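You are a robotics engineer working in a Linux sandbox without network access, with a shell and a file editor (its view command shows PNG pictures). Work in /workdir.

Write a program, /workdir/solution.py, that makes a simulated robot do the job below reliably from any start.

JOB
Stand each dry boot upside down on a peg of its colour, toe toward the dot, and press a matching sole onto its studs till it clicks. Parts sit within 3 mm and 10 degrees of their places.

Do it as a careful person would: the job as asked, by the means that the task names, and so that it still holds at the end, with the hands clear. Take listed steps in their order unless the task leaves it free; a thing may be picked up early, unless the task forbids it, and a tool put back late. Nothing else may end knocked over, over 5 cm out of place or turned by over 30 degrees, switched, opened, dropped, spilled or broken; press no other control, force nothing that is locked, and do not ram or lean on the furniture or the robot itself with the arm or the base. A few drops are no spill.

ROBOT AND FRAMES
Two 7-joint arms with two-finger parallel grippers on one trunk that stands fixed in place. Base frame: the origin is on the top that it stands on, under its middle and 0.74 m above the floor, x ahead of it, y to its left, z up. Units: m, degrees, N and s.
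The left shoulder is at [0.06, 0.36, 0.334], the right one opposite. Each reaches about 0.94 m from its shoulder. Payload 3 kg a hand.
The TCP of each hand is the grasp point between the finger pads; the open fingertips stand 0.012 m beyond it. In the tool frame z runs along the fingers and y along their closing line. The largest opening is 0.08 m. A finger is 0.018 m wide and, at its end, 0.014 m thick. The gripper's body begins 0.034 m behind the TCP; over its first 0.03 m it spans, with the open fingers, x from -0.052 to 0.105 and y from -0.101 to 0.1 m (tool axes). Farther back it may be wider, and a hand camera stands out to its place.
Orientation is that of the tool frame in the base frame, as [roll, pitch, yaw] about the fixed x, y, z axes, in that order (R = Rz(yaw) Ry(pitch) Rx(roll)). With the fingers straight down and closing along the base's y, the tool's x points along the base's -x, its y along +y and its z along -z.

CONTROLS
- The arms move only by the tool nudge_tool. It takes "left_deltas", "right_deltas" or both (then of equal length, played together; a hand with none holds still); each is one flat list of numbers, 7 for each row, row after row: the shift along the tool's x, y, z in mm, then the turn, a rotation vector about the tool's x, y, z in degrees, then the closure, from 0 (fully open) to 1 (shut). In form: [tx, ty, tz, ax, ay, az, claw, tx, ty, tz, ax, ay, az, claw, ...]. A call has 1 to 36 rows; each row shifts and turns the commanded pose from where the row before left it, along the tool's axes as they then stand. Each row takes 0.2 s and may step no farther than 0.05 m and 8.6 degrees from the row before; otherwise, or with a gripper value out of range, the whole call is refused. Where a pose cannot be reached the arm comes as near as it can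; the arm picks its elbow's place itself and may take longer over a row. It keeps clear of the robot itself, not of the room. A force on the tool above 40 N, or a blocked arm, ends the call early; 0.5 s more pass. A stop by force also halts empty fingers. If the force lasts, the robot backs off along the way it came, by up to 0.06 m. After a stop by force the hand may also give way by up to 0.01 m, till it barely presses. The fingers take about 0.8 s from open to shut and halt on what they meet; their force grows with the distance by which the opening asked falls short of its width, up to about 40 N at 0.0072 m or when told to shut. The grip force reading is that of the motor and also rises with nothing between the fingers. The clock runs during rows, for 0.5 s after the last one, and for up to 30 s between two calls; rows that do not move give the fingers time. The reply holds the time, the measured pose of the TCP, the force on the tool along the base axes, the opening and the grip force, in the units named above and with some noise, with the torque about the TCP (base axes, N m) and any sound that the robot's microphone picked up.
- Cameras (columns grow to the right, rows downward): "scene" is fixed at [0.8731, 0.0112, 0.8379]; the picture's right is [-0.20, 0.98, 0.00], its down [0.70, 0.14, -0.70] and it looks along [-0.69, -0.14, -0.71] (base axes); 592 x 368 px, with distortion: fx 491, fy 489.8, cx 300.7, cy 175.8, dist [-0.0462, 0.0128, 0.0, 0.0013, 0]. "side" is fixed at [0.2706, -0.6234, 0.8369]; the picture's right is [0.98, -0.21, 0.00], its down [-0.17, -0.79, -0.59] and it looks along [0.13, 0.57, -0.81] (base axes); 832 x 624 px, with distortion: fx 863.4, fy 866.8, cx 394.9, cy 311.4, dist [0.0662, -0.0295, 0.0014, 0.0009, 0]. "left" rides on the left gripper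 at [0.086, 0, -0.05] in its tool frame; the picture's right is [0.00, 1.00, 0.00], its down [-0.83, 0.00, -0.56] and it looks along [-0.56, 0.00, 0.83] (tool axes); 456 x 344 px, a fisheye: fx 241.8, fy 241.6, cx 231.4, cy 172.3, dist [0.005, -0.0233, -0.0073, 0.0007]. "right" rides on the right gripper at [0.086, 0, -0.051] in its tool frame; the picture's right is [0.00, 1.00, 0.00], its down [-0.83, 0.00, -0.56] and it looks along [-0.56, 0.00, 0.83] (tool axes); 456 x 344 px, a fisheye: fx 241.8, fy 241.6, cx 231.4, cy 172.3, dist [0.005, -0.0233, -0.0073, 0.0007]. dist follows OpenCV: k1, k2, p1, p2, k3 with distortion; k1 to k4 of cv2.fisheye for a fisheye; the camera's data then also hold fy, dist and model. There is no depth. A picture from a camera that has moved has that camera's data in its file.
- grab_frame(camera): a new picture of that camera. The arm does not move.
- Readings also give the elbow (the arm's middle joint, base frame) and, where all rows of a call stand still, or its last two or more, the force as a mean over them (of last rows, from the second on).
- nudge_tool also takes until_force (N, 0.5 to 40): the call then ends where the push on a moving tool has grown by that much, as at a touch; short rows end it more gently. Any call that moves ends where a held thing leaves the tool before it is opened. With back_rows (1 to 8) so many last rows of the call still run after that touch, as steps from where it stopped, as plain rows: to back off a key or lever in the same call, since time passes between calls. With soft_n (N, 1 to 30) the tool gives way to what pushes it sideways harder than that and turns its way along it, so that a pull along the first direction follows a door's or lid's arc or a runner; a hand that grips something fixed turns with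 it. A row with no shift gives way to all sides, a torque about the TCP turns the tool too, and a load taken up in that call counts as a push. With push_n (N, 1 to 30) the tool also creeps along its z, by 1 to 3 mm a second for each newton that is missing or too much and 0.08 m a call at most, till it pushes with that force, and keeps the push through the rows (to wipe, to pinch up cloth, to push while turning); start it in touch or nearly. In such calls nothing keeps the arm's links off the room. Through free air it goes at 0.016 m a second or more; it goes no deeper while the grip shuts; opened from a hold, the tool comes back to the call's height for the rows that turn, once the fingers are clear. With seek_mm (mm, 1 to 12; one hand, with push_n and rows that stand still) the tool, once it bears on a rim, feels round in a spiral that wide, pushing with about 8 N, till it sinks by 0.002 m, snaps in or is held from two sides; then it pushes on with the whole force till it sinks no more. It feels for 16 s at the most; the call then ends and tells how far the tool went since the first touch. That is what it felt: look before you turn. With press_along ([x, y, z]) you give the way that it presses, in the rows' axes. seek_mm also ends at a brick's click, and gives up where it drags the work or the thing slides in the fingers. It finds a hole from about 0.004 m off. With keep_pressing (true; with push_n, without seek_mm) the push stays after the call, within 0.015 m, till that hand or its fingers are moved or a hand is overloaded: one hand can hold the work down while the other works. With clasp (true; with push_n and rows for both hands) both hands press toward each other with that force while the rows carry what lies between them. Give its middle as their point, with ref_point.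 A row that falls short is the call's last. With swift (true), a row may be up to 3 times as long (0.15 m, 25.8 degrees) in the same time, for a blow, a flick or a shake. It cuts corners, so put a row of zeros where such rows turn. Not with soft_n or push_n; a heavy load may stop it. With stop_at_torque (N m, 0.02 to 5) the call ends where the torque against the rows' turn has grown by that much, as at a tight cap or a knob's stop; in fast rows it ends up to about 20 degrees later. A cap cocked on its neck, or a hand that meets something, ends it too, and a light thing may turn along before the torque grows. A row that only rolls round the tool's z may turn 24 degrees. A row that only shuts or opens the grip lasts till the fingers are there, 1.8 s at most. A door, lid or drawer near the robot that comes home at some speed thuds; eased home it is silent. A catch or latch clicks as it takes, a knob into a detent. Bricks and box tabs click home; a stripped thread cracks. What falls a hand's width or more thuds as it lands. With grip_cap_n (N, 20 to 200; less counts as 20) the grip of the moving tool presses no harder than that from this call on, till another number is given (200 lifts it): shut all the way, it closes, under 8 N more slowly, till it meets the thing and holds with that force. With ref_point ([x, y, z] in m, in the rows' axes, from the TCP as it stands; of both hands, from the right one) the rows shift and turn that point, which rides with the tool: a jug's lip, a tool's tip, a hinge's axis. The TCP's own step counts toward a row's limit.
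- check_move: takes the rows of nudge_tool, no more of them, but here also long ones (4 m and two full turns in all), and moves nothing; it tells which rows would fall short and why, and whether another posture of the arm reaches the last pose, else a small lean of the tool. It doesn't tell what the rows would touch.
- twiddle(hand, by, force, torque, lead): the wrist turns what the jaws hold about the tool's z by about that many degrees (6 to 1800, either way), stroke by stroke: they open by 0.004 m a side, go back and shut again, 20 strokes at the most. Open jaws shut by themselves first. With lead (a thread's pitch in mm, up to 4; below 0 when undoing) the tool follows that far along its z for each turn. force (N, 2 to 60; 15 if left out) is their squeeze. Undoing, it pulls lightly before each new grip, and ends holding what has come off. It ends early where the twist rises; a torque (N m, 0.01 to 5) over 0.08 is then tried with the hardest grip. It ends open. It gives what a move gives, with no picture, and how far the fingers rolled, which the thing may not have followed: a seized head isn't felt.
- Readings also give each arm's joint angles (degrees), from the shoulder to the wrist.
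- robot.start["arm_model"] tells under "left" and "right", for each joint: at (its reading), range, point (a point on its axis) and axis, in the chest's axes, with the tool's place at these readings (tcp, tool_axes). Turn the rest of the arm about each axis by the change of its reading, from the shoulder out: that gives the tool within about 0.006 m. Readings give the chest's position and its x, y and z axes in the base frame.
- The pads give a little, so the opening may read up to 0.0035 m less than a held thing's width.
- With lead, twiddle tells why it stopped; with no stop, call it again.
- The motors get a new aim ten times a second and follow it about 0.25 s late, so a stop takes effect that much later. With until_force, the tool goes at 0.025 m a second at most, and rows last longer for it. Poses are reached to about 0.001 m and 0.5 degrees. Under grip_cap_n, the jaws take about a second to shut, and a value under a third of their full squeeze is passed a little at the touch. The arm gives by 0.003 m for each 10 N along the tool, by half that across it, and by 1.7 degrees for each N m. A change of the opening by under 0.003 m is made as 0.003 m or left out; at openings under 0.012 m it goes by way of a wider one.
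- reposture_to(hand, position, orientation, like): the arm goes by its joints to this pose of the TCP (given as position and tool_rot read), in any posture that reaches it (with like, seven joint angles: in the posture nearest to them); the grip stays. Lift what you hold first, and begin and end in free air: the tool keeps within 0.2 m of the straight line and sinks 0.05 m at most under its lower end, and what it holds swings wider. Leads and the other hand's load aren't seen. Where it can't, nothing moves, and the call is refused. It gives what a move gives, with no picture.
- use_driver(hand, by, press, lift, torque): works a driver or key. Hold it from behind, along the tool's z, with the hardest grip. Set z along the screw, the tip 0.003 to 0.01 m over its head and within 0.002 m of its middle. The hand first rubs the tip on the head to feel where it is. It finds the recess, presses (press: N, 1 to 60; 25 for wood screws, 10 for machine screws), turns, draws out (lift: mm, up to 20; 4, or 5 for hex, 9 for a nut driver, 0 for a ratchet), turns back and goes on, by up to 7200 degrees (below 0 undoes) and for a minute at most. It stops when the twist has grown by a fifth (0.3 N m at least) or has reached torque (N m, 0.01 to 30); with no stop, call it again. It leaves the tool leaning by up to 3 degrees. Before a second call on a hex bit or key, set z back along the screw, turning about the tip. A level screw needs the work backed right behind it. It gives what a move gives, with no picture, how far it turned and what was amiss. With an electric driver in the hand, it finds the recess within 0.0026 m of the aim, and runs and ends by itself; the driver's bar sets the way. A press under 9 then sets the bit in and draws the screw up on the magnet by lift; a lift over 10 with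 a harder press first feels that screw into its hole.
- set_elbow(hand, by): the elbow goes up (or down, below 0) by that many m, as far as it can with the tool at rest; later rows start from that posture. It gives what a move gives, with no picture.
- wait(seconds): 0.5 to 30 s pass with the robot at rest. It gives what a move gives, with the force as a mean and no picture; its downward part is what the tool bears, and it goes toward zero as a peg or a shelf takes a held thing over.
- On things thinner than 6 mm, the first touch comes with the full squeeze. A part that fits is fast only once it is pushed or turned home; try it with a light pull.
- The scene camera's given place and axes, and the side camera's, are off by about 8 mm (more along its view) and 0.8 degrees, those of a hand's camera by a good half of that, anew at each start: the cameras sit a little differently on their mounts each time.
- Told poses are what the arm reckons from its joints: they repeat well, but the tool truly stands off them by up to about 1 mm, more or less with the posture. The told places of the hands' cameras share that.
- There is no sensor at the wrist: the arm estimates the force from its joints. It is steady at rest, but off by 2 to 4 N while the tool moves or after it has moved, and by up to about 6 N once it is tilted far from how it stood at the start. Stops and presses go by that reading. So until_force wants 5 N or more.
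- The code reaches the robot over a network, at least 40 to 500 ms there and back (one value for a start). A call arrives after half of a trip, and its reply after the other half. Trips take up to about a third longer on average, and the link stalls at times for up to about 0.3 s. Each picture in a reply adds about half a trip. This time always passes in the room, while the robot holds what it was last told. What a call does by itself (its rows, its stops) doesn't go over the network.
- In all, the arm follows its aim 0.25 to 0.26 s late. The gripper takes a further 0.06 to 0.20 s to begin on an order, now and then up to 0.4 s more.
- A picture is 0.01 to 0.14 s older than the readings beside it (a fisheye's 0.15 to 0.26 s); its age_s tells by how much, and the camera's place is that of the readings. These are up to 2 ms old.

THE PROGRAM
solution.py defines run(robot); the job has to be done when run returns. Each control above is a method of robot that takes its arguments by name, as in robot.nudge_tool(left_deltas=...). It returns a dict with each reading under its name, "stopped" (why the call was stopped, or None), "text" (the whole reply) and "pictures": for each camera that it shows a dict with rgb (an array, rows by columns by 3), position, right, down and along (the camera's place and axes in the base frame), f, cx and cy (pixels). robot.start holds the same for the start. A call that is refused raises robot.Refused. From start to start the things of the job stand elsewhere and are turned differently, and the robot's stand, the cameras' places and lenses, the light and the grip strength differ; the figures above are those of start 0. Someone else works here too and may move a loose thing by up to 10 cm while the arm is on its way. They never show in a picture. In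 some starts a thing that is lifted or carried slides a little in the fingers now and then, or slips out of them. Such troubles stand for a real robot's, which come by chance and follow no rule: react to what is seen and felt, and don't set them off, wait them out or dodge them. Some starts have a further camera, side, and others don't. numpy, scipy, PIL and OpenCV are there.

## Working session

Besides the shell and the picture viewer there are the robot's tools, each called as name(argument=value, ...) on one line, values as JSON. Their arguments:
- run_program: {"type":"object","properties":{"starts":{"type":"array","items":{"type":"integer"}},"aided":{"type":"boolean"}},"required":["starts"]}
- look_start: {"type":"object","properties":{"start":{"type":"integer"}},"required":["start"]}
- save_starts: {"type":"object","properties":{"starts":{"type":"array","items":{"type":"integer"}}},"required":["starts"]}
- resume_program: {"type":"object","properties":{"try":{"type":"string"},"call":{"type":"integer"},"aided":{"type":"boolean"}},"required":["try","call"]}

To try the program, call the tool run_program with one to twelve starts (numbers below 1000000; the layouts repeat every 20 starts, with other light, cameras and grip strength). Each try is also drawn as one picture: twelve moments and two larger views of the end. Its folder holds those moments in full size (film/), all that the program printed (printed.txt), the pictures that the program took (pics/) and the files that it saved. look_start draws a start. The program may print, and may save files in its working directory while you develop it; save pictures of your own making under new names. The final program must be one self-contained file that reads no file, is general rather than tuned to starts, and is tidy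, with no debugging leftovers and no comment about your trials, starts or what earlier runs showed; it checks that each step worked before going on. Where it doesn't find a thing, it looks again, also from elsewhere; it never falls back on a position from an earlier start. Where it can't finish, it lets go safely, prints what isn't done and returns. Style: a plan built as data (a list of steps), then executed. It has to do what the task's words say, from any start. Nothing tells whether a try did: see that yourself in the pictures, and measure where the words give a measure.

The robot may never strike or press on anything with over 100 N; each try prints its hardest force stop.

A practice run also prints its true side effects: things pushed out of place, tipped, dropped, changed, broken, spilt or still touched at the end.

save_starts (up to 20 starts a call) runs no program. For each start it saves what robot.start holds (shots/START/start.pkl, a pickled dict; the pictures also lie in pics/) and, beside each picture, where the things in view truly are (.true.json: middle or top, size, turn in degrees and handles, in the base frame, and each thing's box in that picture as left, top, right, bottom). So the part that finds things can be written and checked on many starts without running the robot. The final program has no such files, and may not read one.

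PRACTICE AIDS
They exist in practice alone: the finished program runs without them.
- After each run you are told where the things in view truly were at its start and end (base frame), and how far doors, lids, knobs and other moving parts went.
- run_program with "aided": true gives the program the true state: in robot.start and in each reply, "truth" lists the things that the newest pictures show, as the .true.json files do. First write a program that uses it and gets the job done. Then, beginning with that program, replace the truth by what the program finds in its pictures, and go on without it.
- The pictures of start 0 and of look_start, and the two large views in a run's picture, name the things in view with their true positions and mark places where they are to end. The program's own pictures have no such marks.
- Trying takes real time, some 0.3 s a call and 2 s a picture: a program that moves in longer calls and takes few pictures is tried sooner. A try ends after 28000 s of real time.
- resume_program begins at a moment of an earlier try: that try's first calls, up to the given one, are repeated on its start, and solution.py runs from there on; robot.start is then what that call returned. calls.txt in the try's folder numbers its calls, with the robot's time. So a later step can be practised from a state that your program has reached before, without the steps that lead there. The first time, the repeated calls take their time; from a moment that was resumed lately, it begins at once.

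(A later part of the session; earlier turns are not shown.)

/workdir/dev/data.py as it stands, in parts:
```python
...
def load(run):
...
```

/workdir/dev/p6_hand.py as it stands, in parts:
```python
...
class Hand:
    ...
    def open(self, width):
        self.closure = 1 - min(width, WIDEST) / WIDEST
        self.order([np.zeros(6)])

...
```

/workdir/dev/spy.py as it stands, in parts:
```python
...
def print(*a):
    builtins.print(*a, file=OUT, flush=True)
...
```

run_program(starts=[0,1,2,3,5,7,8,9], aided=true)

```text
start 0: the program ran to its end; ended at 1446 s after 992 calls; force stops 0; side effects: none; picture: runs/014_start0/film.png
truly, at the start (base frame, m): dry blue boot middle [0.222, -0.254, 0.02], turned 17.0 degrees; dry blue boot middle [0.316, 0.088, 0.02], turned -120.0 degrees; dry pink boot middle [0.318, -0.186, 0.018], turned 66.0 degrees; dry pink boot middle [0.228, 0.153, 0.018], turned 106.0 degrees; large black sole middle [0.119, 0.052, 0.006], turned -173.0 degrees; large black sole middle [0.406, -0.088, 0.006], turned 121.0 degrees; small brown sole middle [0.343, 0.25, 0.006], turned -23.0 degrees; small brown sole middle [0.123, -0.217, 0.006], turned 94.0 degrees
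truly, at the end (base frame, m): dry blue boot middle [0.224, -0.117, 0.072], turned 90.0 degrees; dry blue boot middle [0.223, -0.073, 0.072], turned 90.0 degrees; dry pink boot middle [0.222, 0.016, 0.068], turned 90.0 degrees; dry pink boot middle [0.222, -0.029, 0.068], turned 89.0 degrees; large black sole middle [0.225, -0.073, 0.095], turned 90.0 degrees; large black sole middle [0.225, -0.117, 0.095], turned 90.0 degrees; small brown sole middle [0.223, -0.029, 0.086], turned 90.0 degrees; small brown sole middle [0.123, -0.217, 0.006], turned 94.0 degrees

start 1: the program ran to its end; ended at 1092 s after 706 calls; force stops 0; side effects: none; picture: runs/014_start1/film.png
truly, at the start (base frame, m): dry blue boot middle [0.322, -0.254, 0.02], turned 17.0 degrees; dry blue boot middle [0.416, 0.088, 0.02], turned -120.0 degrees; dry pink boot middle [0.418, -0.186, 0.018], turned 66.0 degrees; dry pink boot middle [0.328, 0.153, 0.018], turned 107.0 degrees; large black sole middle [0.416, -0.067, 0.015], turned 148.0 degrees; large black sole middle [0.266, -0.184, 0.012], turned 47.0 degrees; small brown sole middle [0.216, -0.063, 0.006], turned 69.0 degrees; small brown sole middle [0.199, -0.316, 0.006], turned -83.0 degrees; small work board middle [0.375, -0.05, 0.005], turned 90.0 degrees; clay doughnut middle [0.21, -0.63, 0.009], turned -90.0 degrees; peg block middle [0.327, -0.05, 0.04], turned 90.0 degrees
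truly, at the end (base frame, m): dry blue boot middle [0.322, -0.115, 0.072], turned 90.0 degrees; dry blue boot middle [0.323, -0.071, 0.072], turned 90.0 degrees; dry pink boot middle [0.322, -0.028, 0.068], turned 89.0 degrees; dry pink boot middle [0.322, 0.017, 0.068], turned 90.0 degrees; large black sole middle [0.324, -0.115, 0.095], turned 89.0 degrees; large black sole middle [0.325, -0.071, 0.095], turned 90.0 degrees; small brown sole middle [0.323, -0.028, 0.086], turned 90.0 degrees; small brown sole middle [0.323, 0.017, 0.086], turned 90.0 degrees; clay doughnut middle [0.21, -0.63, 0.009], turned -90.0 degrees

start 2: the program ran to its end; ended at 862 s after 599 calls; force stops 0; side effects: none; picture: runs/014_start2/film.png
truly, at the start (base frame, m): dry blue boot middle [0.222, -0.204, 0.02], turned 17.0 degrees; dry blue boot middle [0.316, 0.138, 0.02], turned -120.0 degrees; dry pink boot middle [0.318, -0.136, 0.018], turned 66.0 degrees; dry pink boot middle [0.228, 0.203, 0.018], turned 107.0 degrees; large black sole middle [0.404, 0.117, 0.006], turned -130.0 degrees; large black sole middle [0.384, 0.028, 0.011], turned 132.0 degrees; small brown sole middle [0.115, 0.124, 0.006], turned -96.0 degrees; small brown sole middle [0.426, -0.187, 0.006], turned 85.0 degrees; small work board middle [0.275, 0.0, 0.005], turned 90.0 degrees
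truly, at the end (base frame, m): dry blue boot middle [0.223, -0.068, 0.072], turned 89.0 degrees; dry blue boot middle [0.222, -0.024, 0.072], turned 89.0 degrees; dry pink boot middle [0.221, 0.02, 0.068], turned 89.0 degrees; dry pink boot middle [0.221, 0.064, 0.068], turned 90.0 degrees; large black sole middle [0.222, -0.024, 0.096], turned 90.0 degrees; large black sole middle [0.225, -0.068, 0.095], turned 89.0 degrees; small brown sole middle [0.223, 0.019, 0.086], turned 89.0 degrees; small brown sole middle [0.223, 0.065, 0.086], turned 90.0 degrees

start 3: the program ran to its end; ended at 664 s after 446 calls; force stops 0; side effects: none; picture: runs/014_start3/film.png
truly, at the start (base frame, m): dry blue boot middle [0.222, -0.154, 0.02], turned 17.0 degrees; dry blue boot middle [0.316, 0.188, 0.02], turned -120.0 degrees; dry pink boot middle [0.318, -0.086, 0.018], turned 66.0 degrees; dry pink boot middle [0.228, 0.253, 0.018], turned 106.0 degrees; large black sole middle [0.112, -0.011, 0.006], turned 113.0 degrees; large black sole middle [0.109, 0.097, 0.006], turned -45.0 degrees; small brown sole middle [0.278, 0.356, 0.006], turned 80.0 degrees; small brown sole middle [0.331, 0.093, 0.015], turned -152.0 degrees
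truly, at the end (base frame, m): dry blue boot middle [0.222, -0.016, 0.072], turned 89.0 degrees; dry blue boot middle [0.223, 0.028, 0.072], turned 89.0 degrees; dry pink boot middle [0.222, 0.116, 0.068], turned 90.0 degrees; dry pink boot middle [0.222, 0.072, 0.068], turned 90.0 degrees; large black sole middle [0.112, -0.011, 0.006], turned 113.0 degrees; large black sole middle [0.109, 0.097, 0.006], turned -45.0 degrees; small brown sole middle [0.223, 0.117, 0.086], turned 90.0 degrees; small brown sole middle [0.223, 0.072, 0.086], turned 90.0 degrees; peg block middle [0.227, 0.05, 0.04], turned 90.0 degrees; small work board middle [0.275, 0.05, 0.005], turned 90.0 degrees

start 5: the program ran to its end; ended at 911 s after 543 calls; force stops 0; side effects: none; picture: runs/014_start5/film.png
truly, at the start (base frame, m): dry blue boot middle [0.322, -0.204, 0.02], turned 17.0 degrees; dry blue boot middle [0.416, 0.138, 0.02], turned -120.0 degrees; dry pink boot middle [0.418, -0.136, 0.018], turned 66.0 degrees; dry pink boot middle [0.328, 0.203, 0.018], turned 107.0 degrees; large black sole middle [0.431, 0.278, 0.006], turned -159.0 degrees; large black sole middle [0.42, -0.017, 0.015], turned 76.0 degrees; small brown sole middle [0.516, 0.139, 0.006], turned 162.0 degrees; small brown sole middle [0.485, -0.057, 0.011], turned 40.0 degrees; small work board middle [0.375, 0.0, 0.005], turned 90.0 degrees; peg block middle [0.327, 0.0, 0.04], turned 90.0 degrees
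truly, at the end (base frame, m): dry blue boot middle [0.324, -0.023, 0.072], turned 89.0 degrees; dry blue boot middle [0.323, -0.067, 0.072], turned 91.0 degrees; dry pink boot middle [0.322, 0.065, 0.068], turned 88.0 degrees; dry pink boot middle [0.322, 0.022, 0.068], turned 91.0 degrees; large black sole middle [0.325, -0.023, 0.095], turned 91.0 degrees; large black sole middle [0.325, -0.067, 0.095], turned 91.0 degrees; small brown sole middle [0.324, 0.065, 0.086], turned 91.0 degrees; small brown sole middle [0.323, 0.021, 0.086], turned 91.0 degrees; clay doughnut middle [0.21, -0.58, 0.009], turned -90.0 degrees

start 7: the program ran to its end; ended at 948 s after 629 calls; force stops 0; side effects: none; picture: runs/014_start7/film.png
truly, at the start (base frame, m): dry blue boot middle [0.222, -0.304, 0.02], turned 17.0 degrees; dry blue boot middle [0.316, 0.038, 0.02], turned -120.0 degrees; dry pink boot middle [0.318, -0.236, 0.018], turned 66.0 degrees; dry pink boot middle [0.228, 0.103, 0.018], turned 106.0 degrees; large black sole middle [0.311, -0.167, 0.015], turned 81.0 degrees; large black sole middle [0.123, -0.152, 0.006], turned -126.0 degrees; small brown sole middle [0.313, -0.069, 0.015], turned -123.0 degrees; small brown sole middle [0.203, -0.421, 0.006], turned -110.0 degrees; small work board middle [0.275, -0.1, 0.005], turned 90.0 degrees; peg block middle [0.227, -0.1, 0.04], turned 90.0 degrees; clay doughnut middle [0.11, -0.68, 0.009], turned -90.0 degrees
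truly, at the end (base frame, m): dry blue boot middle [0.223, -0.167, 0.072], turned 90.0 degrees; dry blue boot middle [0.223, -0.123, 0.072], turned 91.0 degrees; dry pink boot middle [0.221, -0.035, 0.068], turned 89.0 degrees; dry pink boot middle [0.221, -0.079, 0.068], turned 90.0 degrees; large black sole middle [0.225, -0.166, 0.095], turned 90.0 degrees; large black sole middle [0.225, -0.122, 0.095], turned 91.0 degrees; small brown sole middle [0.222, -0.079, 0.086], turned 90.0 degrees; small brown sole middle [0.223, -0.035, 0.086], turned 90.0 degrees

start 8: the program ran to its end; ended at 803 s after 573 calls; force stops 0; side effects: none; picture: runs/014_start8/film.png
truly, at the start (base frame, m): dry blue boot middle [0.272, -0.204, 0.02], turned 17.0 degrees; dry blue boot middle [0.366, 0.138, 0.02], turned -120.0 degrees; dry pink boot middle [0.368, -0.136, 0.018], turned 66.0 degrees; dry pink boot middle [0.278, 0.203, 0.018], turned 106.0 degrees; large black sole middle [0.171, 0.157, 0.006], turned -152.0 degrees; large black sole middle [0.46, -0.167, 0.006], turned -160.0 degrees; small brown sole middle [0.362, 0.299, 0.006], turned 36.0 degrees; small brown sole middle [0.457, -0.004, 0.006], turned 107.0 degrees; small work board middle [0.325, 0.0, 0.005], turned 90.0 degrees; peg block middle [0.277, 0.0, 0.04], turned 90.0 degrees
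truly, at the end (base frame, m): dry blue boot middle [0.273, -0.066, 0.072], turned 90.0 degrees; dry blue boot middle [0.273, -0.022, 0.072], turned 91.0 degrees; dry pink boot middle [0.271, 0.066, 0.068], turned 90.0 degrees; dry pink boot middle [0.271, 0.021, 0.068], turned 90.0 degrees; large black sole middle [0.274, -0.067, 0.095], turned 90.0 degrees; large black sole middle [0.275, -0.022, 0.095], turned 91.0 degrees; small brown sole middle [0.272, 0.021, 0.087], turned 91.0 degrees; small brown sole middle [0.273, 0.066, 0.086], turned 90.0 degrees

start 9: the program ran to its end; ended at 909 s after 642 calls; force stops 0; side effects: none; picture: runs/014_start9/film.png
truly, at the start (base frame, m): dry blue boot middle [0.272, -0.204, 0.02], turned 17.0 degrees; dry blue boot middle [0.366, 0.138, 0.02], turned -120.0 degrees; dry pink boot middle [0.368, -0.136, 0.018], turned 66.0 degrees; dry pink boot middle [0.278, 0.203, 0.018], turned 106.0 degrees; large black sole middle [0.355, 0.067, 0.015], turned -157.0 degrees; large black sole middle [0.163, -0.073, 0.006], turned -50.0 degrees; small brown sole middle [0.174, 0.156, 0.006], turned -139.0 degrees; small brown sole middle [0.374, -0.027, 0.015], turned -44.0 degrees
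truly, at the end (base frame, m): dry blue boot middle [0.273, -0.065, 0.072], turned 90.0 degrees; dry blue boot middle [0.273, -0.021, 0.072], turned 89.0 degrees; dry pink boot middle [0.271, 0.067, 0.068], turned 91.0 degrees; dry pink boot middle [0.271, 0.023, 0.068], turned 92.0 degrees; large black sole middle [0.275, -0.021, 0.095], turned 90.0 degrees; large black sole middle [0.275, -0.065, 0.095], turned 90.0 degrees; small brown sole middle [0.273, 0.023, 0.086], turned 90.0 degrees; small brown sole middle [0.273, 0.067, 0.086], turned 90.0 degrees
```

```bash
cd /workdir; for s in 0 1 2 3 5 7 8 9; do echo "== $s"; grep -v -E "^  [0-9]+ [0-9]+ (hold|in place|studs|touch|push|marks|boot down|pick|meet|cal|plan)|@refused" runs/014_start$s/trace.txt | cut -c1-170 | awk '!s[$0]++' | head -24; echo "refusals $(grep -c @refused runs/014_start$s/trace.txt)"; done
```

```text
== 0
  444 69 SLID 0.78 [ 4.1 -0.4  2.  -1.2 -5.5 -0.1]
   @ 460.0 call 306 nudge_tool stopped in row 8 (left hand): it sank and bears again, or is held from two sides; the commanded pose is now the measured one None
a view was left out: no clear way for the right arm
  486 71 not at brown sole [ 0.123 -0.218  0.004]
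  604 88 not at brown sole [ 0.125 -0.216  0.004]
  676 96 not at brown sole [ 0.124 -0.217  0.004]
  735 104 not at brown sole [ 0.124 -0.216  0.004]
press a sole onto pink boot 2: no loose brown sole was found
  795 114 relocate right 239 11 0.02
press a sole onto pink boot 2: no clear way for the right arm
  822 116 relocate left 223 11 0.02
press a sole onto pink boot 2: no clear way for the left arm
  864 117 relocate left 222 11 0.02
   @ 870.3 call 547 reposture_to stopped (right hand): the arm was blocked (arm near the robot's body); the commanded pose is now the measured one None
press a sole onto pink boot 2: the right arm was stopped on its way
  880 119 relocate left 223 11 0.02
  968 131 relocate right 226 31 0.044
  1016 135 relocate right 255 7 0.024
press a sole onto blue boot 2: neither hand gets at the black sole
  1174 151 not at brown sole [ 0.122 -0.217  0.004]
  1234 159 not at brown sole [ 0.123 -0.216  0.004]
  1305 168 relocate right 239 11 0.02
   @ 1318.5 call 815 reposture_to stopped (right hand): the arm was blocked (arm near the robot's body); the commanded pose is now the measured one None
  1330 170 relocate left 223 11 0.02
refusals 114
== 1
  154 26 SLID 0.83 [ 0.2  9.4  0.  28.8  2.4  0.3]
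stand pink boot 1 on its peg: the pink boot has slid in the right hand
  284 44 SLID 0.76 [ 0.  12.3  3.2 22.  -1.   1.8]
stand pink boot 2 on its peg: the pink boot has slid in the left hand
   @ 410.2 call 249 nudge_tool stopped in row 8 (right hand): it sank and bears again, or is held from two sides; the commanded pose is now the measured one None
   @ 518.0 call 324 nudge_tool stopped in row 8 (right hand): it sank and bears again, or is held from two sides; the commanded pose is now the measured one None
  656 93 SLID 0.96 [ 2.7 -0.  -0.4 -0.3 -0.7 -0.1]
a view was left out: no clear way for the right arm
  705 96 relocate right 225 11 0.02
  780 105 SLID 0.94 [ 1.9 -0.5 -0.2 -0.3 -0.3 -0.4]
  812 109 relocate right 230 34 0.044
  862 113 not at black sole [ 0.339 -0.152  0.022]
  871 115 relocate right 225 31 0.044
  904 117 SLID 0.78 [ 0.9  1.9 -1.4 16.9 -2.1 -0.6]
press a sole onto blue boot 1: the black sole has slid in the right hand
  1004 129 not at black sole [ 0.315 -0.146  0.02 ]
all done
times {'reposture_to': (181, 2.35), 'wait': (141, 1.11), 'grab_frame': (141, 0.85), 'nudge_tool': (227, 2.24)} cpu 95
refusals 16
== 2
   @ 193.4 call 133 nudge_tool stopped in row 8 (left hand): it sank and bears again, or is held from two sides; the commanded pose is now the measured one None
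  213 37 relocate right 254 0 0.0195
   @ 400.6 call 280 nudge_tool stopped in row 8 (right hand): it sank and bears again, or is held from two sides; the commanded pose is now the measured one None
  568 89 not at brown sole [0.465 0.043 0.003]
  685 105 SEEK [-0.4  0.7  3.1] [2.7, 0.7, 5.1]
  692 107 SLID 0.9 [ 2.1  0.1 -1.2  0.5  3.1 -0.2]
  729 111 not at black sole [0.171 0.065 0.018]
  739 113 relocate left 250 7 0.024
  834 123 SEEK [-0.5 -0.4  2.4] [1.0, 1.0, 7.0]
all done
times {'reposture_to': (151, 2.44), 'wait': (128, 1.01), 'grab_frame': (128, 0.72), 'nudge_tool': (190, 2.78)} cpu 77
refusals 2
== 3
  119 22 not at pink boot [0.226 0.251 0.019]
press a sole onto blue boot 1: neither hand gets at the black sole
press a sole onto blue boot 1: no clear way for the left arm
press a sole onto blue boot 2: no clear way for the left arm
a view was left out: no clear way for the left arm
check the work: not in place: brown sole, brown sole, blue boot, blue boot
clear the hands: no clear way for the left arm
not done: press a sole onto blue boot 1; press a sole onto blue boot 2; check the work; clear the hands
times {'reposture_to': (125, 2.49), 'wait': (97, 1.09), 'grab_frame': (97, 0.83), 'nudge_tool': (126, 1.99)} cpu 146
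refusals 1
== 5
  525 70 SLID 0.76 [ 4.1  0.3  2.2 -1.2 -7.9  0.7]
  615 83 relocate right 239 11 0.02
  718 97 relocate right 255 7 0.024
  862 115 SLID 0.94 [ 0.89 -0.55  0.23  0.61  0.51  0.46]
all done
times {'reposture_to': (127, 2.7), 'wait': (120, 1.22), 'grab_frame': (120, 0.96), 'nudge_tool': (175, 2.51)} cpu 67
refusals 1
== 7
find the block and the parts: the mat was not found
  368 60 SLID 0.63 [ 0.1  2.1 -0.5 10.8  0.5 -0.7]
a view was left out: no clear way for the right arm
a view was left out: no clear way for the left arm
   @ 598.9 call 387 nudge_tool stopped in row 8 (left hand): it sank and bears again, or is held from two sides; the commanded pose is now the measured one None
  599 85 SEEK [-1.3 -2.9  3.8] [0.5, 2.0, 1.2]
  606 87 SLID 0.95 [ 1.4  0.  -1.   0.3  4.2 -0.1]
  652 91 relocate right 220 19 0.02
  760 104 relocate left 248 7 0.024
   @ 848.7 call 547 nudge_tool stopped in row 8 (left hand): it sank and bears again, or is held from two sides; the commanded pose is now the measured one snap
  849 113 SEEK [-1.6 -0.3  2.3] [-1.0, 1.1, -0.2]
  916 122 SEEK [-0.7  0.4  2.8] [2.5, -2.4, 7.5]
all done
times {'reposture_to': (172, 2.51), 'wait': (127, 1.07), 'grab_frame': (127, 0.84), 'nudge_tool': (183, 2.87)} cpu 74
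refusals 20
== 8
  133 25 SLID 0.68 [ 0.  -2.7  1.3 -5.4 -0.6 -0.6]
  141 26 SLID 0.89 [-0.2  3.   1.5  8.7  0.7 -0.7]
   @ 201.5 call 129 nudge_tool stopped in row 8 (left hand): it sank and bears again, or is held from two sides; the commanded pose is now the measured one None
   @ 309.2 call 205 nudge_tool stopped in row 8 (left hand): it sank and bears again, or is held from two sides; the commanded pose is now the measured one None
   @ 341.8 call 230 nudge_tool stopped in row 5 (left hand): the held thing left the tool; the commanded pose is now the measured one None
stand blue boot 1 on its peg: the blue boot slipped out of the left hand
  357 56 not at blue boot [0.366 0.122 0.014]
  628 97 SLID 0.95 [ 3.2 -0.   0.2 -0.3 -0.1 -1.1]
  657 101 not at black sole [0.227 0.042 0.019]
  698 108 SLID 0.94 [ 3.  -0.2 -0.2 -0.   0.1 -0.7]
  727 112 not at black sole [ 0.289 -0.099  0.022]
all done
times {'reposture_to': (142, 2.46), 'wait': (124, 1.03), 'grab_frame': (123, 0.72), 'nudge_tool': (183, 2.16)} cpu 68
refusals 1
== 9
  338 57 SLID 0.74 [ 3.2 -0.4  0.8 -1.8 -4.6 -0.6]
  513 81 relocate left 247 7 0.02
  594 90 SLID 0.93 [ 1.6  0.1  2.  -0.4  1.3 -0.1]
   @ 606.3 call 430 nudge_tool stopped in row 8 (left hand): it sank and bears again, or is held from two sides; the commanded pose is now the measured one snap
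  606 90 SEEK [-2.2  0.3  2.6] [-1.8, -0.7, 1.8]
  621 94 relocate left 238 27 0.044
  659 98 relocate left 248 11 0.024
  750 111 not at black sole [ 0.226 -0.035  0.015]
  760 113 not at black sole [0.227 0.048 0.014]
  772 116 unsure black sole 0.33 [ 0.324 -0.066  0.023]
  772 116 not at black sole [ 0.327 -0.043  0.018]
  787 119 not at black sole [0.326 0.014 0.018]
all done
times {'reposture_to': (161, 2.51), 'wait': (139, 1.0), 'grab_frame': (139, 0.72), 'nudge_tool': (201, 2.24)} cpu 96
refusals 2
```

```bash
cd /workdir; for s in 2 8 1; do echo "== $s"; grep -E "boot down|marks|hold .* boot|meet|sank" runs/014_start$s/trace.txt | cut -c1-120 | awk '{a[NR]=$0} END{for(i=1;i<=NR;i++) if (a[i] ~ /sank/) {for(j=i-8;j<=i;j++) print a[j]; print "--"}}' | head -40; done; sed -n '/^  6[67][0-9] /,$p' runs/014_start2/trace.txt | cut -c1-150
```

```text
== 2
  144 28 meet 2 0.59 [ 1.1  1.   0.2  1.6  0.6 -0.3] [ 0.325 -0.001  0.15 ]
  156 29 hold left pink boot 0.81 [ 0.8  0.1 -0.1 -1.2 -1.7 -0.2]
  167 31 hold left pink boot 0.73 [-0.5  0.1 -0.1 -1.2  0.2  0.2]
  167 31 marks [0.96 0.84] [ 0.821 -0.351 -0.261]
  175 31 boot down [-0.2 -0.1 17.3] [1.1, 2.5, 1.9]
  182 33 hold left pink boot 0.76 [-0.3  0.  -0.1 -1.  -0.   0.2]
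  182 33 marks [0.98 0.82] [-0.022 -0.05  -0.416]
  190 33 boot down [-0.  -0.2 18.4] [1.0, 0.5, 0.9]
   @ 193.4 call 133 nudge_tool stopped in row 8 (left hand): it sank and bears again, or is held from two sides; the com
--
  355 60 meet 2 0.52 [ 0.1 -0.9 -0.3 -0.6 -2.6  1.2] [0.325 0.001 0.149]
  365 61 hold right blue boot 0.78 [ 0.82 -0.02 -0.25  0.7  -0.82  0.09]
  376 63 hold right blue boot 0.71 [ 0.67  0.05  0.06  0.65 -0.1   0.1 ]
  376 63 marks [1.   0.82] [-1.4  0.2 -1.2]
  383 63 boot down [ 0.5 -0.3 18.1] [-0.5, -0.1, 0.2]
  390 65 hold right blue boot 0.73 [ 0.59  0.01  0.01  0.71 -0.34  0.14]
  390 65 marks [1.   0.86] [0.037 0.189 0.622]
  395 65 boot down [-0.2 -0.2 16.6] [-0.9, -1.2, -0.4]
   @ 400.6 call 280 nudge_tool stopped in row 8 (right hand): it sank and bears again, or is held from two sides; the co
--
== 8
  151 28 meet 2 0.62 [ 0.4  0.7 -1.3 -2.7  2.7  0.8] [0.374 0.001 0.147]
  162 29 hold left pink boot 0.78 [ 0.9  0.1 -0.3 -0.7 -1.9  0. ]
  178 31 hold left pink boot 0.79 [ 0.5  0.  -0.3 -0.5 -1.1 -0.3]
  178 31 marks [0.91 0.82] [ 0.435 -0.621  0.038]
  183 31 boot down [ 0.9 -0.4 15.7] [0.7, 0.0, 3.4]
  190 33 hold left pink boot 0.79 [ 0.54  0.01 -0.26 -0.41 -0.99 -0.16]
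  190 33 marks [0.93 0.84] [-0.094 -0.051 -0.066]
  198 33 boot down [ 0.8 -0.  15.8] [0.6, -0.4, 2.0]
   @ 201.5 call 129 nudge_tool stopped in row 8 (left hand): it sank and bears again, or is held from two sides; the com
--
  253 43 meet 2 0.6 [ 0.4  0.5  0.8  1.2  0.8 -1. ] [0.374 0.    0.15 ]
  267 44 hold left pink boot 0.8 [ 0.6  0.  -0.4 -0.4 -1.6 -0.1]
  280 46 hold left pink boot 0.86 [ 0.68  0.05 -0.31 -0.79 -0.23 -0.08]
  280 46 marks [0.88 0.8 ] [ 0.203 -0.2    0.026]
  287 46 boot down [ 0.   0.7 15.7] [-0.8, 0.3, 0.8]
  294 48 hold left pink boot 0.84 [ 0.77  0.04 -0.39 -0.83 -0.47 -0.09]
  294 48 marks [0.93 0.84] [0.207 0.169 0.141]
  302 48 boot down [ 0.1  0.5 15.6] [-0.7, -0.1, 0.1]
   @ 309.2 call 205 nudge_tool stopped in row 8 (left hand): it sank and bears again, or is held from two sides; the com
--
== 1
  360 52 meet 2 0.65 [ 0.65 -0.79 -0.2  -0.48  0.86  0.2 ] [ 0.424 -0.025  0.15 ]
  370 53 hold right pink boot 0.78 [ 0.6  0.1  0.1 -0.  -2.   0.4]
  384 55 hold right pink boot 0.93 [ 0.3  0.2 -0.7 -1.7  1.   0.1]
  384 55 marks [0.8  0.84] [ 0.417 -0.384  0.311]
  390 55 boot down [ 0.2  0.1 19.3] [0.9, 0.6, 0.4]
  397 57 hold right pink boot 0.93 [ 0.2  0.2 -0.7 -1.7  0.9  0.2]
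  397 57 marks [0.89 0.8 ] [ 0.049 -0.143 -0.479]
  406 57 boot down [ 0.   0.5 19.6] [-1.2, -2.0, 0.9]
   @ 410.2 call 249 nudge_tool stopped in row 8 (right hand): it sank and bears again, or is held from two sides; the co
--
  463 67 meet 2 0.54 [ 1.  -0.5  1.  -1.1  2.7 -1.1] [ 0.424 -0.025  0.15 ]
  478 68 hold right blue boot 0.73 [ 0.1  0.  -0.1  0.6 -1.1  0.3]
  490 70 hold right blue boot 0.73 [ 0.   0.1 -0.3  0.4 -1.5 -0. ]
  490 70 marks [0.93 0.86] [0.764 0.136 0.495]
  497 70 boot down [ 0.3 -0.3 17.3] [3.3, -2.2, 2.4]
  504 72 hold right blue boot 0.78 [ 0.1  0.1 -0.4 -0.7 -1.1  0. ]
  504 72 marks [0.95 0.82] [-0.374  0.167  0.24 ]
  514 72 boot down [ 0.9  0.2 15.7] [1.9, -1.0, 1.1]
   @ 518.0 call 324 nudge_tool stopped in row 8 (right hand): it sank and bears again, or is held from two sides; the co
--
  668 105 touch [ 0.4 -0.8  3.8] [0.1, 1.0, 6.4]
  685 105 SEEK [-0.4  0.7  3.1] [2.7, 0.7, 5.1]
  685 105 push 13 False [-0.4  0.7  3.1] [2.7, 0.7, 5.1]
  692 107 hold left black sole 0.91 [0.2 0.  0.2 0.1 4.2 0. ]
  692 107 SLID 0.9 [ 2.1  0.1 -1.2  0.5  3.1 -0.2]
  692 107 in place blue boot 0.53 [ 1.6 -0.2  0.6  0.3 -4.7 -0.3]
  692 107 studs [-4.1  0.3] [17.6  0.3]
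  701 107 touch [ 1.1 -0.4  0.8] [0.2, 1.3, 7.6]
  705 107 push 25 True [ 2.9 -0.7 -1.5] [2.6, 5.2, 18.5]
  714 109 in place black sole 0.65 [-1.4 -0.5 -0.   1.1  1.   0.5]
  729 111 not at black sole [0.171 0.065 0.018]
  739 113 plan black sole 0.82 [0.383 0.027 0.01 ] [-0.215  0.197  0.957] None
  739 113 relocate left 250 7 0.024
  757 115 pick 2 0.71 0.7 [ 0.24  0.31  0.23 -0.45 -0.07 -0.36]
  768 116 hold left black sole 0.85 [-0.09  0.08  0.27  0.21  0.72  0.78]
  786 118 plan black sole 0.83 [0.329 0.106 0.013] [0. 0. 1.] ('left', 255, 0, (False, 0))
  796 120 pick 2 0.66 0.59 [ 0.21 -0.68  0.56  0.    0.02 -0.15]
  803 121 hold left black sole 0.96 [-0.12  0.04 -0.04  0.12 -0.03 -0.  ]
  809 123 hold left black sole 0.91 [-0.22  0.05  0.03  0.1   0.24  0.13]
  809 123 in place blue boot 0.53 [ 2.9  0.9  1.6  1.2 -6.1  1.4]
  809 123 studs [-4.9  0.4] [17.2  0.1]
  818 123 touch [-0.3 -0.9  3.4] [0.9, 2.6, 6.9]
  834 123 SEEK [-0.5 -0.4  2.4] [1.0, 1.0, 7.0]
  836 123 push 19 True [-0.2 -0.3  1.2] [2.0, 4.5, 14.0]
  844 125 in place black sole 0.67 [ 0.8 -1.1  0.2  2.3  3.   0. ]
  857 128 in place brown sole 0.82 [-1.5 -1.1 -0.   1.1 -0.2  0.6]
  857 128 in place brown sole 0.83 [-2.3 -0.2  0.3 -2.7  0.9  1. ]
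  857 128 in place black sole 0.88 [-1.9 -0.8  0.3 -0.8 -0.9  1. ]
  857 128 in place black sole 0.93 [ 1.3 -0.8  0.1  1.4  2.9  0.8]
all done
times {'reposture_to': (151, 2.44), 'wait': (128, 1.01), 'grab_frame': (128, 0.72), 'nudge_tool': (190, 2.78)} cpu 77
```

```bash
cd /workdir; cat > dev/r3.py <<'E'
import pickle,glob,numpy as np
np.set_printoptions(precision=1, suppress=True, linewidth=170)
for f in sorted(glob.glob('runs/014*/log.pkl')):
    C=[c for c in pickle.load(open(f,'rb'))['calls'] if c[2] and c[0]!='grab_frame']
    for a,b in zip(C,C[1:]):
        if 'seek_mm' in b[1]:
            h='left' if 'left_deltas' in b[1] else 'right'
            print(f[5:16],h,b[1]['seek_mm'],1000*(np.array(b[2][h+'_position'])-a[2][h+'_position']),round(b[2]['t']-a[2]['t'],1),b[2]['stopped'] and b[2]['stopped'][24:70],{k:v for k,v in b[2].items() if not k.startswith(('left','right','chest','t','stopped'))})
E
python3 dev/r3.py; cat runs/014*/trace.txt | grep "boot down" | cut -c1-70 | awk '{$1="";$2="";$3="";$4="";print}' | cut -d']' -f1 | tr '\n' ';'
```

```text
014_start0/ left 4 [  2.2   1.6 -19.4] 7.8 and): it sank and bears again, or is held from {}
014_start1/ right 4 [ -0.5  -0.5 -19.2] 3.8 hand): it sank and bears again, or is held fro {}
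014_start1/ right 4 [  1.2  -0.4 -17.5] 4.0 hand): it sank and bears again, or is held fro {}
014_start2/ left 4 [  0.3   1.  -18.4] 3.9 and): it sank and bears again, or is held from {}
014_start2/ right 4 [  1.9  -1.4 -17.8] 5.8 hand): it sank and bears again, or is held fro {}
014_start2/ left 3 [-0.8  1.5 -0.7] 16.8 None {}
014_start2/ left 3 [-0.2  0.5 -1. ] 16.8 None {}
014_start7/ left 3 [-1.3 -2.4  0.7] 9.1 and): it sank and bears again, or is held from {}
014_start7/ left 3 [-1.4 -0.1 -0.9] 6.0 and): it sank and bears again, or is held from {'heard': 'snap'}
014_start7/ left 3 [-0.8  1.6 -0.7] 16.8 None {}
014_start8/ left 4 [  0.4   0.5 -17.4] 3.4 and): it sank and bears again, or is held from {}
014_start8/ left 4 [ -0.2  -0.2 -16.7] 7.4 and): it sank and bears again, or is held from {}
014_start9/ left 3 [-2.4 -0.3 -4.5] 3.3 and): it sank and bears again, or is held from {'heard': 'snap'}
    [ 0.749 0.303 -0.968;    [-0.197 0.052 -0.634;    [-0.346 -0.439 -0.243;    [-0.1 0.2 22.6;    [-0.4 -0. 19.5;    [ 0.243 -0.53 0.119;    [ 0.2 0.1 19.3;    [ 0. 0.5 19.6;    [ 0.3 -0.3 17.3;    [ 0.9 0.2 15.7;    [ 0.273 -0.353 -0.245;    [-0.2 -0.1 17.3;    [-0. -0.2 18.4;    [ 0.249 0.641 -0.956;    [ 0.5 -0.3 18.1;    [-0.2 -0.2 16.6;    [0.36 0.258 0.515;    [ 0.1 0.1 17.3;    [ 0.44 -0.31 -0.064;    [ 0.1 -0.2 -1.1;    [-0.335 0.164 0.126;    [-0.19 -0.133 0.152;    [-0.4 0.3 1.5;    [0.289 0.041 0.201;    [-0.297 -0.349 0.581;    [-0.1 0.3 1.3;    [ 0.495 -0.28 -0.704;    [-0.715 -0.091 0.244;    [-0. -0.1 2.2;    [-0.267 0.326 0.026;    [ 0.9 -0.4 15.7;    [ 0.8 -0. 15.8;    [ 0. 0.7 15.7;    [ 0.1 0.5 15.6;    [-0.141 0.13 0.693;    [-0.543 0.277 0.043;    [ 0.354 -0.123 -0.649;    [ 0.458 -0.18 -0.525;    [-0.599 0.681 0.581;    [ 0.161 0.128 -0.248;
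```

```bash
cd /workdir; cat runs/014*/trace.txt | grep -E "studs|touch|push|SEEK" | cut -c1-70 | awk '{$1="";$2="";printf "%s", $0; if ($3=="push") print ""}' | sed 's/  */ /g' | cut -c1-220
```

```text
 studs [-3.1 0.1] [14.9 0.1] touch [ 1.4 -0.9 1.6] [0.9, 0.8, 6.7] push 25 True [ 2. -0.7 -0.9] [4.0, 3.1, 15.2]
 studs [-4. 0.5] [17.7 0.2] touch [ 0.5 -1. 2. ] [0.9, -0.3, 8.4] push 19 True [ 0.6 -1.1 0.2] [1.4, 2.9, 13.0]
 studs [-4. 0.3] [17.4 0.1] touch [ 0.6 -1. 0.9] [0.9, 2.0, 6.9] push 25 True [ 1.7 -1.4 -1.8] [1.9, 3.9, 18.0]
 studs [-2.8 0.1] [15.1 -0.3] touch [ 0.5 -0.2 2. ] [0.6, 0.0, 6.6] push 19 True [ 0.966 -0.433 0.255] [0.6, 2.6, 13.7]
 studs [-3. 0.1] [14.9 -0.2] touch [0.7 0.5 1.2] [0.2, -1.2, 7.1] push 25 True [ 2. 0.5 -0.7] [2.1, -4.4, 18.9]
 studs [-3.9 -0.4] [17.7 -0.3] touch [0.9 0.9 1.3] [0.6, -0.5, 6.6] push 25 True [ 2. 1.3 -1.5] [2.5, -4.9, 19.2]
 studs [-3.8 -0.2] [17.5 -0.1] touch [0.645 0.211 0.595] [0.1, -0.9, 8.0] push 19 True [ 1.2 0.5 -1.4] [2.0, -1.7, 10.8]
 studs [-2.9 0.5] [15. -0.] touch [ 0.6 -0.3 1.6] [-0.3, 0.5, 5.8] push 19 True [ 0.925 -0.272 -0.115] [2.0, 3.6, 12.0]
 studs [-3.1 0.2] [14.8 -0.1] touch [0.3 0.7 1.7] [1.5, -2.4, 6.2] push 25 True [ 1.3 0.9 -0.6] [1.1, -5.9, 18.6]
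 studs [-4.4 0.7] [17.5 0.2] touch [ 0.4 -0.8 3.8] [0.1, 1.0, 6.4] SEEK [-0.4 0.7 3.1] [2.7, 0.7, 5.1] push 13 False [-0.4 0.7 3.1] [2.7, 0.7, 5.1]
 studs [-4.1 0.3] [17.6 0.3] touch [ 1.1 -0.4 0.8] [0.2, 1.3, 7.6] push 25 True [ 2.9 -0.7 -1.5] [2.6, 5.2, 18.5]
 studs [-4.9 0.4] [17.2 0.1] touch [-0.3 -0.9 3.4] [0.9, 2.6, 6.9] SEEK [-0.5 -0.4 2.4] [1.0, 1.0, 7.0] push 19 True [-0.2 -0.3 1.2] [2.0, 4.5, 14.0]
 studs [-3. -0.1] [15. 0.] touch [0.2 0.6 1.6] [-1.8, -1.5, 7.1] push 19 True [ 0.929 0.694 -0.375] [-0.6, -2.3, 12.5]
 studs [-2.7 0.1] [15. -0.1] touch [-0.1 0.8 1.6] [-1.1, 0.4, 7.1] push 19 True [ 0.721 0.943 -0.404] [-0.3, -2.3, 11.8]
 studs [-3. 0.9] [15. 0.1] touch [ 0.159 -0.291 0.947] [0.2, 2.3, 6.9] push 19 True [ 0.259 0.309 -0.353] [-1.5, 4.2, 13.1]
 studs [-3.1 -0.2] [14.7 -0.1] touch [1.1 1.3 1.2] [-0.6, -2.7, 7.5] push 19 True [ 1.2 0.3 -0.1] [-1.8, -4.5, 12.9]
 studs [-3.9 -0. ] [17.8 -0. ] touch [1.2 1.1 1.6] [1.0, 0.0, 7.6] push 19 True [1.5 1. 0.2] [0.2, -2.9, 11.5]
 studs [-3.6 0.3] [18. 0.3] touch [ 0.2 -0.7 2.7] [-0.7, 2.3, 7.4] push 25 True [ 1.5 -0.9 -0.5] [0.4, 6.8, 19.9]
 studs [-3.7 0.2] [14.5 -0. ] touch [-0. -0.5 3.1] [-2.8, 0.2, 6.5] SEEK [-1.3 -2.9 3.8] [0.5, 2.0, 1.2] push 13 False [-1.3 -2.9 3.8] [0.5, 2.0, 1.2]
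 studs [-3.7 -0.2] [14.4 -0.1] touch [ 0.5 -0.8 1.4] [0.2, -1.6, 6.9] push 19 True [ 1.2 -1. -0.2] [2.0, 4.2, 13.3]
 studs [-3.4 0.4] [14.6 -0.1] touch [ 0.6 -0.4 2.4] [0.2, 1.2, 7.2] push 30 True [ 2. -1.1 -0.8] [3.8, 4.3, 25.1]
 studs [-5. 0.1] [17. 0.1] touch [-0.2 -0.2 3.2] [0.0, 0.9, 6.7] SEEK [-1.6 -0.3 2.3] [-1.0, 1.1, -0.2] push 13 True [-1.6 -0.3 2.3] [-1.0, 1.1, -0.2]
 studs [-4.8 -0.2] [17.2 0.1] touch [ 0.1 -1.2 3.5] [-1.0, -0.3, 7.3] SEEK [-0.7 0.4 2.8] [2.5, -2.4, 7.5] push 25 True [ 0.509 -0.265 0.717] [4.7, 0.7, 17.7]
 studs [-2.9 -0.1] [15.1 0. ] touch [0.6 0.1 1.3] [-1.8, -4.4, 5.6] push 25 True [ 1.8 0.6 -0.9] [-0.7, -3.2, 17.3]
 studs [-3.3 0.4] [14.7 0.2] touch [-0.6 -0.5 1.8] [-2.3, -0.5, 6.4] push 19 True [-0.112 -0.448 0.471] [-3.3, 3.0, 11.6]
 studs [-3.5 -0.1] [17.8 -0.1] touch [ 0.293 -0.35 0.912] [-1.5, -2.3, 6.7] push 25 True [ 1.3 0. -1.1] [-0.1, -5.3, 18.5]
 studs [-4.5 -0.1] [17.4 0. ] touch [0. 0. 2.3] [-0.6, -3.1, 7.1] push 25 True [ 1.2 0.8 -0.3] [0.8, -6.3, 19.2]
 studs [-3.3 0.2] [14.6 0. ] touch [0.4 0.3 2.1] [-2.1, -2.8, 8.9] push 30 True [ 1.2 0.9 -0.5] [-1.6, -4.6, 22.4]
 studs [-3.2 -0. ] [14.8 -0.2] touch [0.2 0.6 7.1] [-2.2, 0.0, 7.1] SEEK [-2.2 0.3 2.6] [-1.8, -0.7, 1.8] push 13 True [-2.2 0.3 2.6] [-1.8, -0.7, 1.8]
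 studs [-3.8 -0.1] [17.8 -0.1] touch [ 0.1 -0.5 1.9] [-2.7, 0.5, 6.2] push 25 True [ 1.4 -1.6 -0.5] [-1.1, 2.1, 18.6]
 studs [-3.7 -0.2] [17.8 -0.3] touch [ 0.4 -1.1 1.7] [0.0, 2.6, 6.5] push 25 True [ 1.7 -1. -1. ] [1.9, 5.7, 17.9]
```

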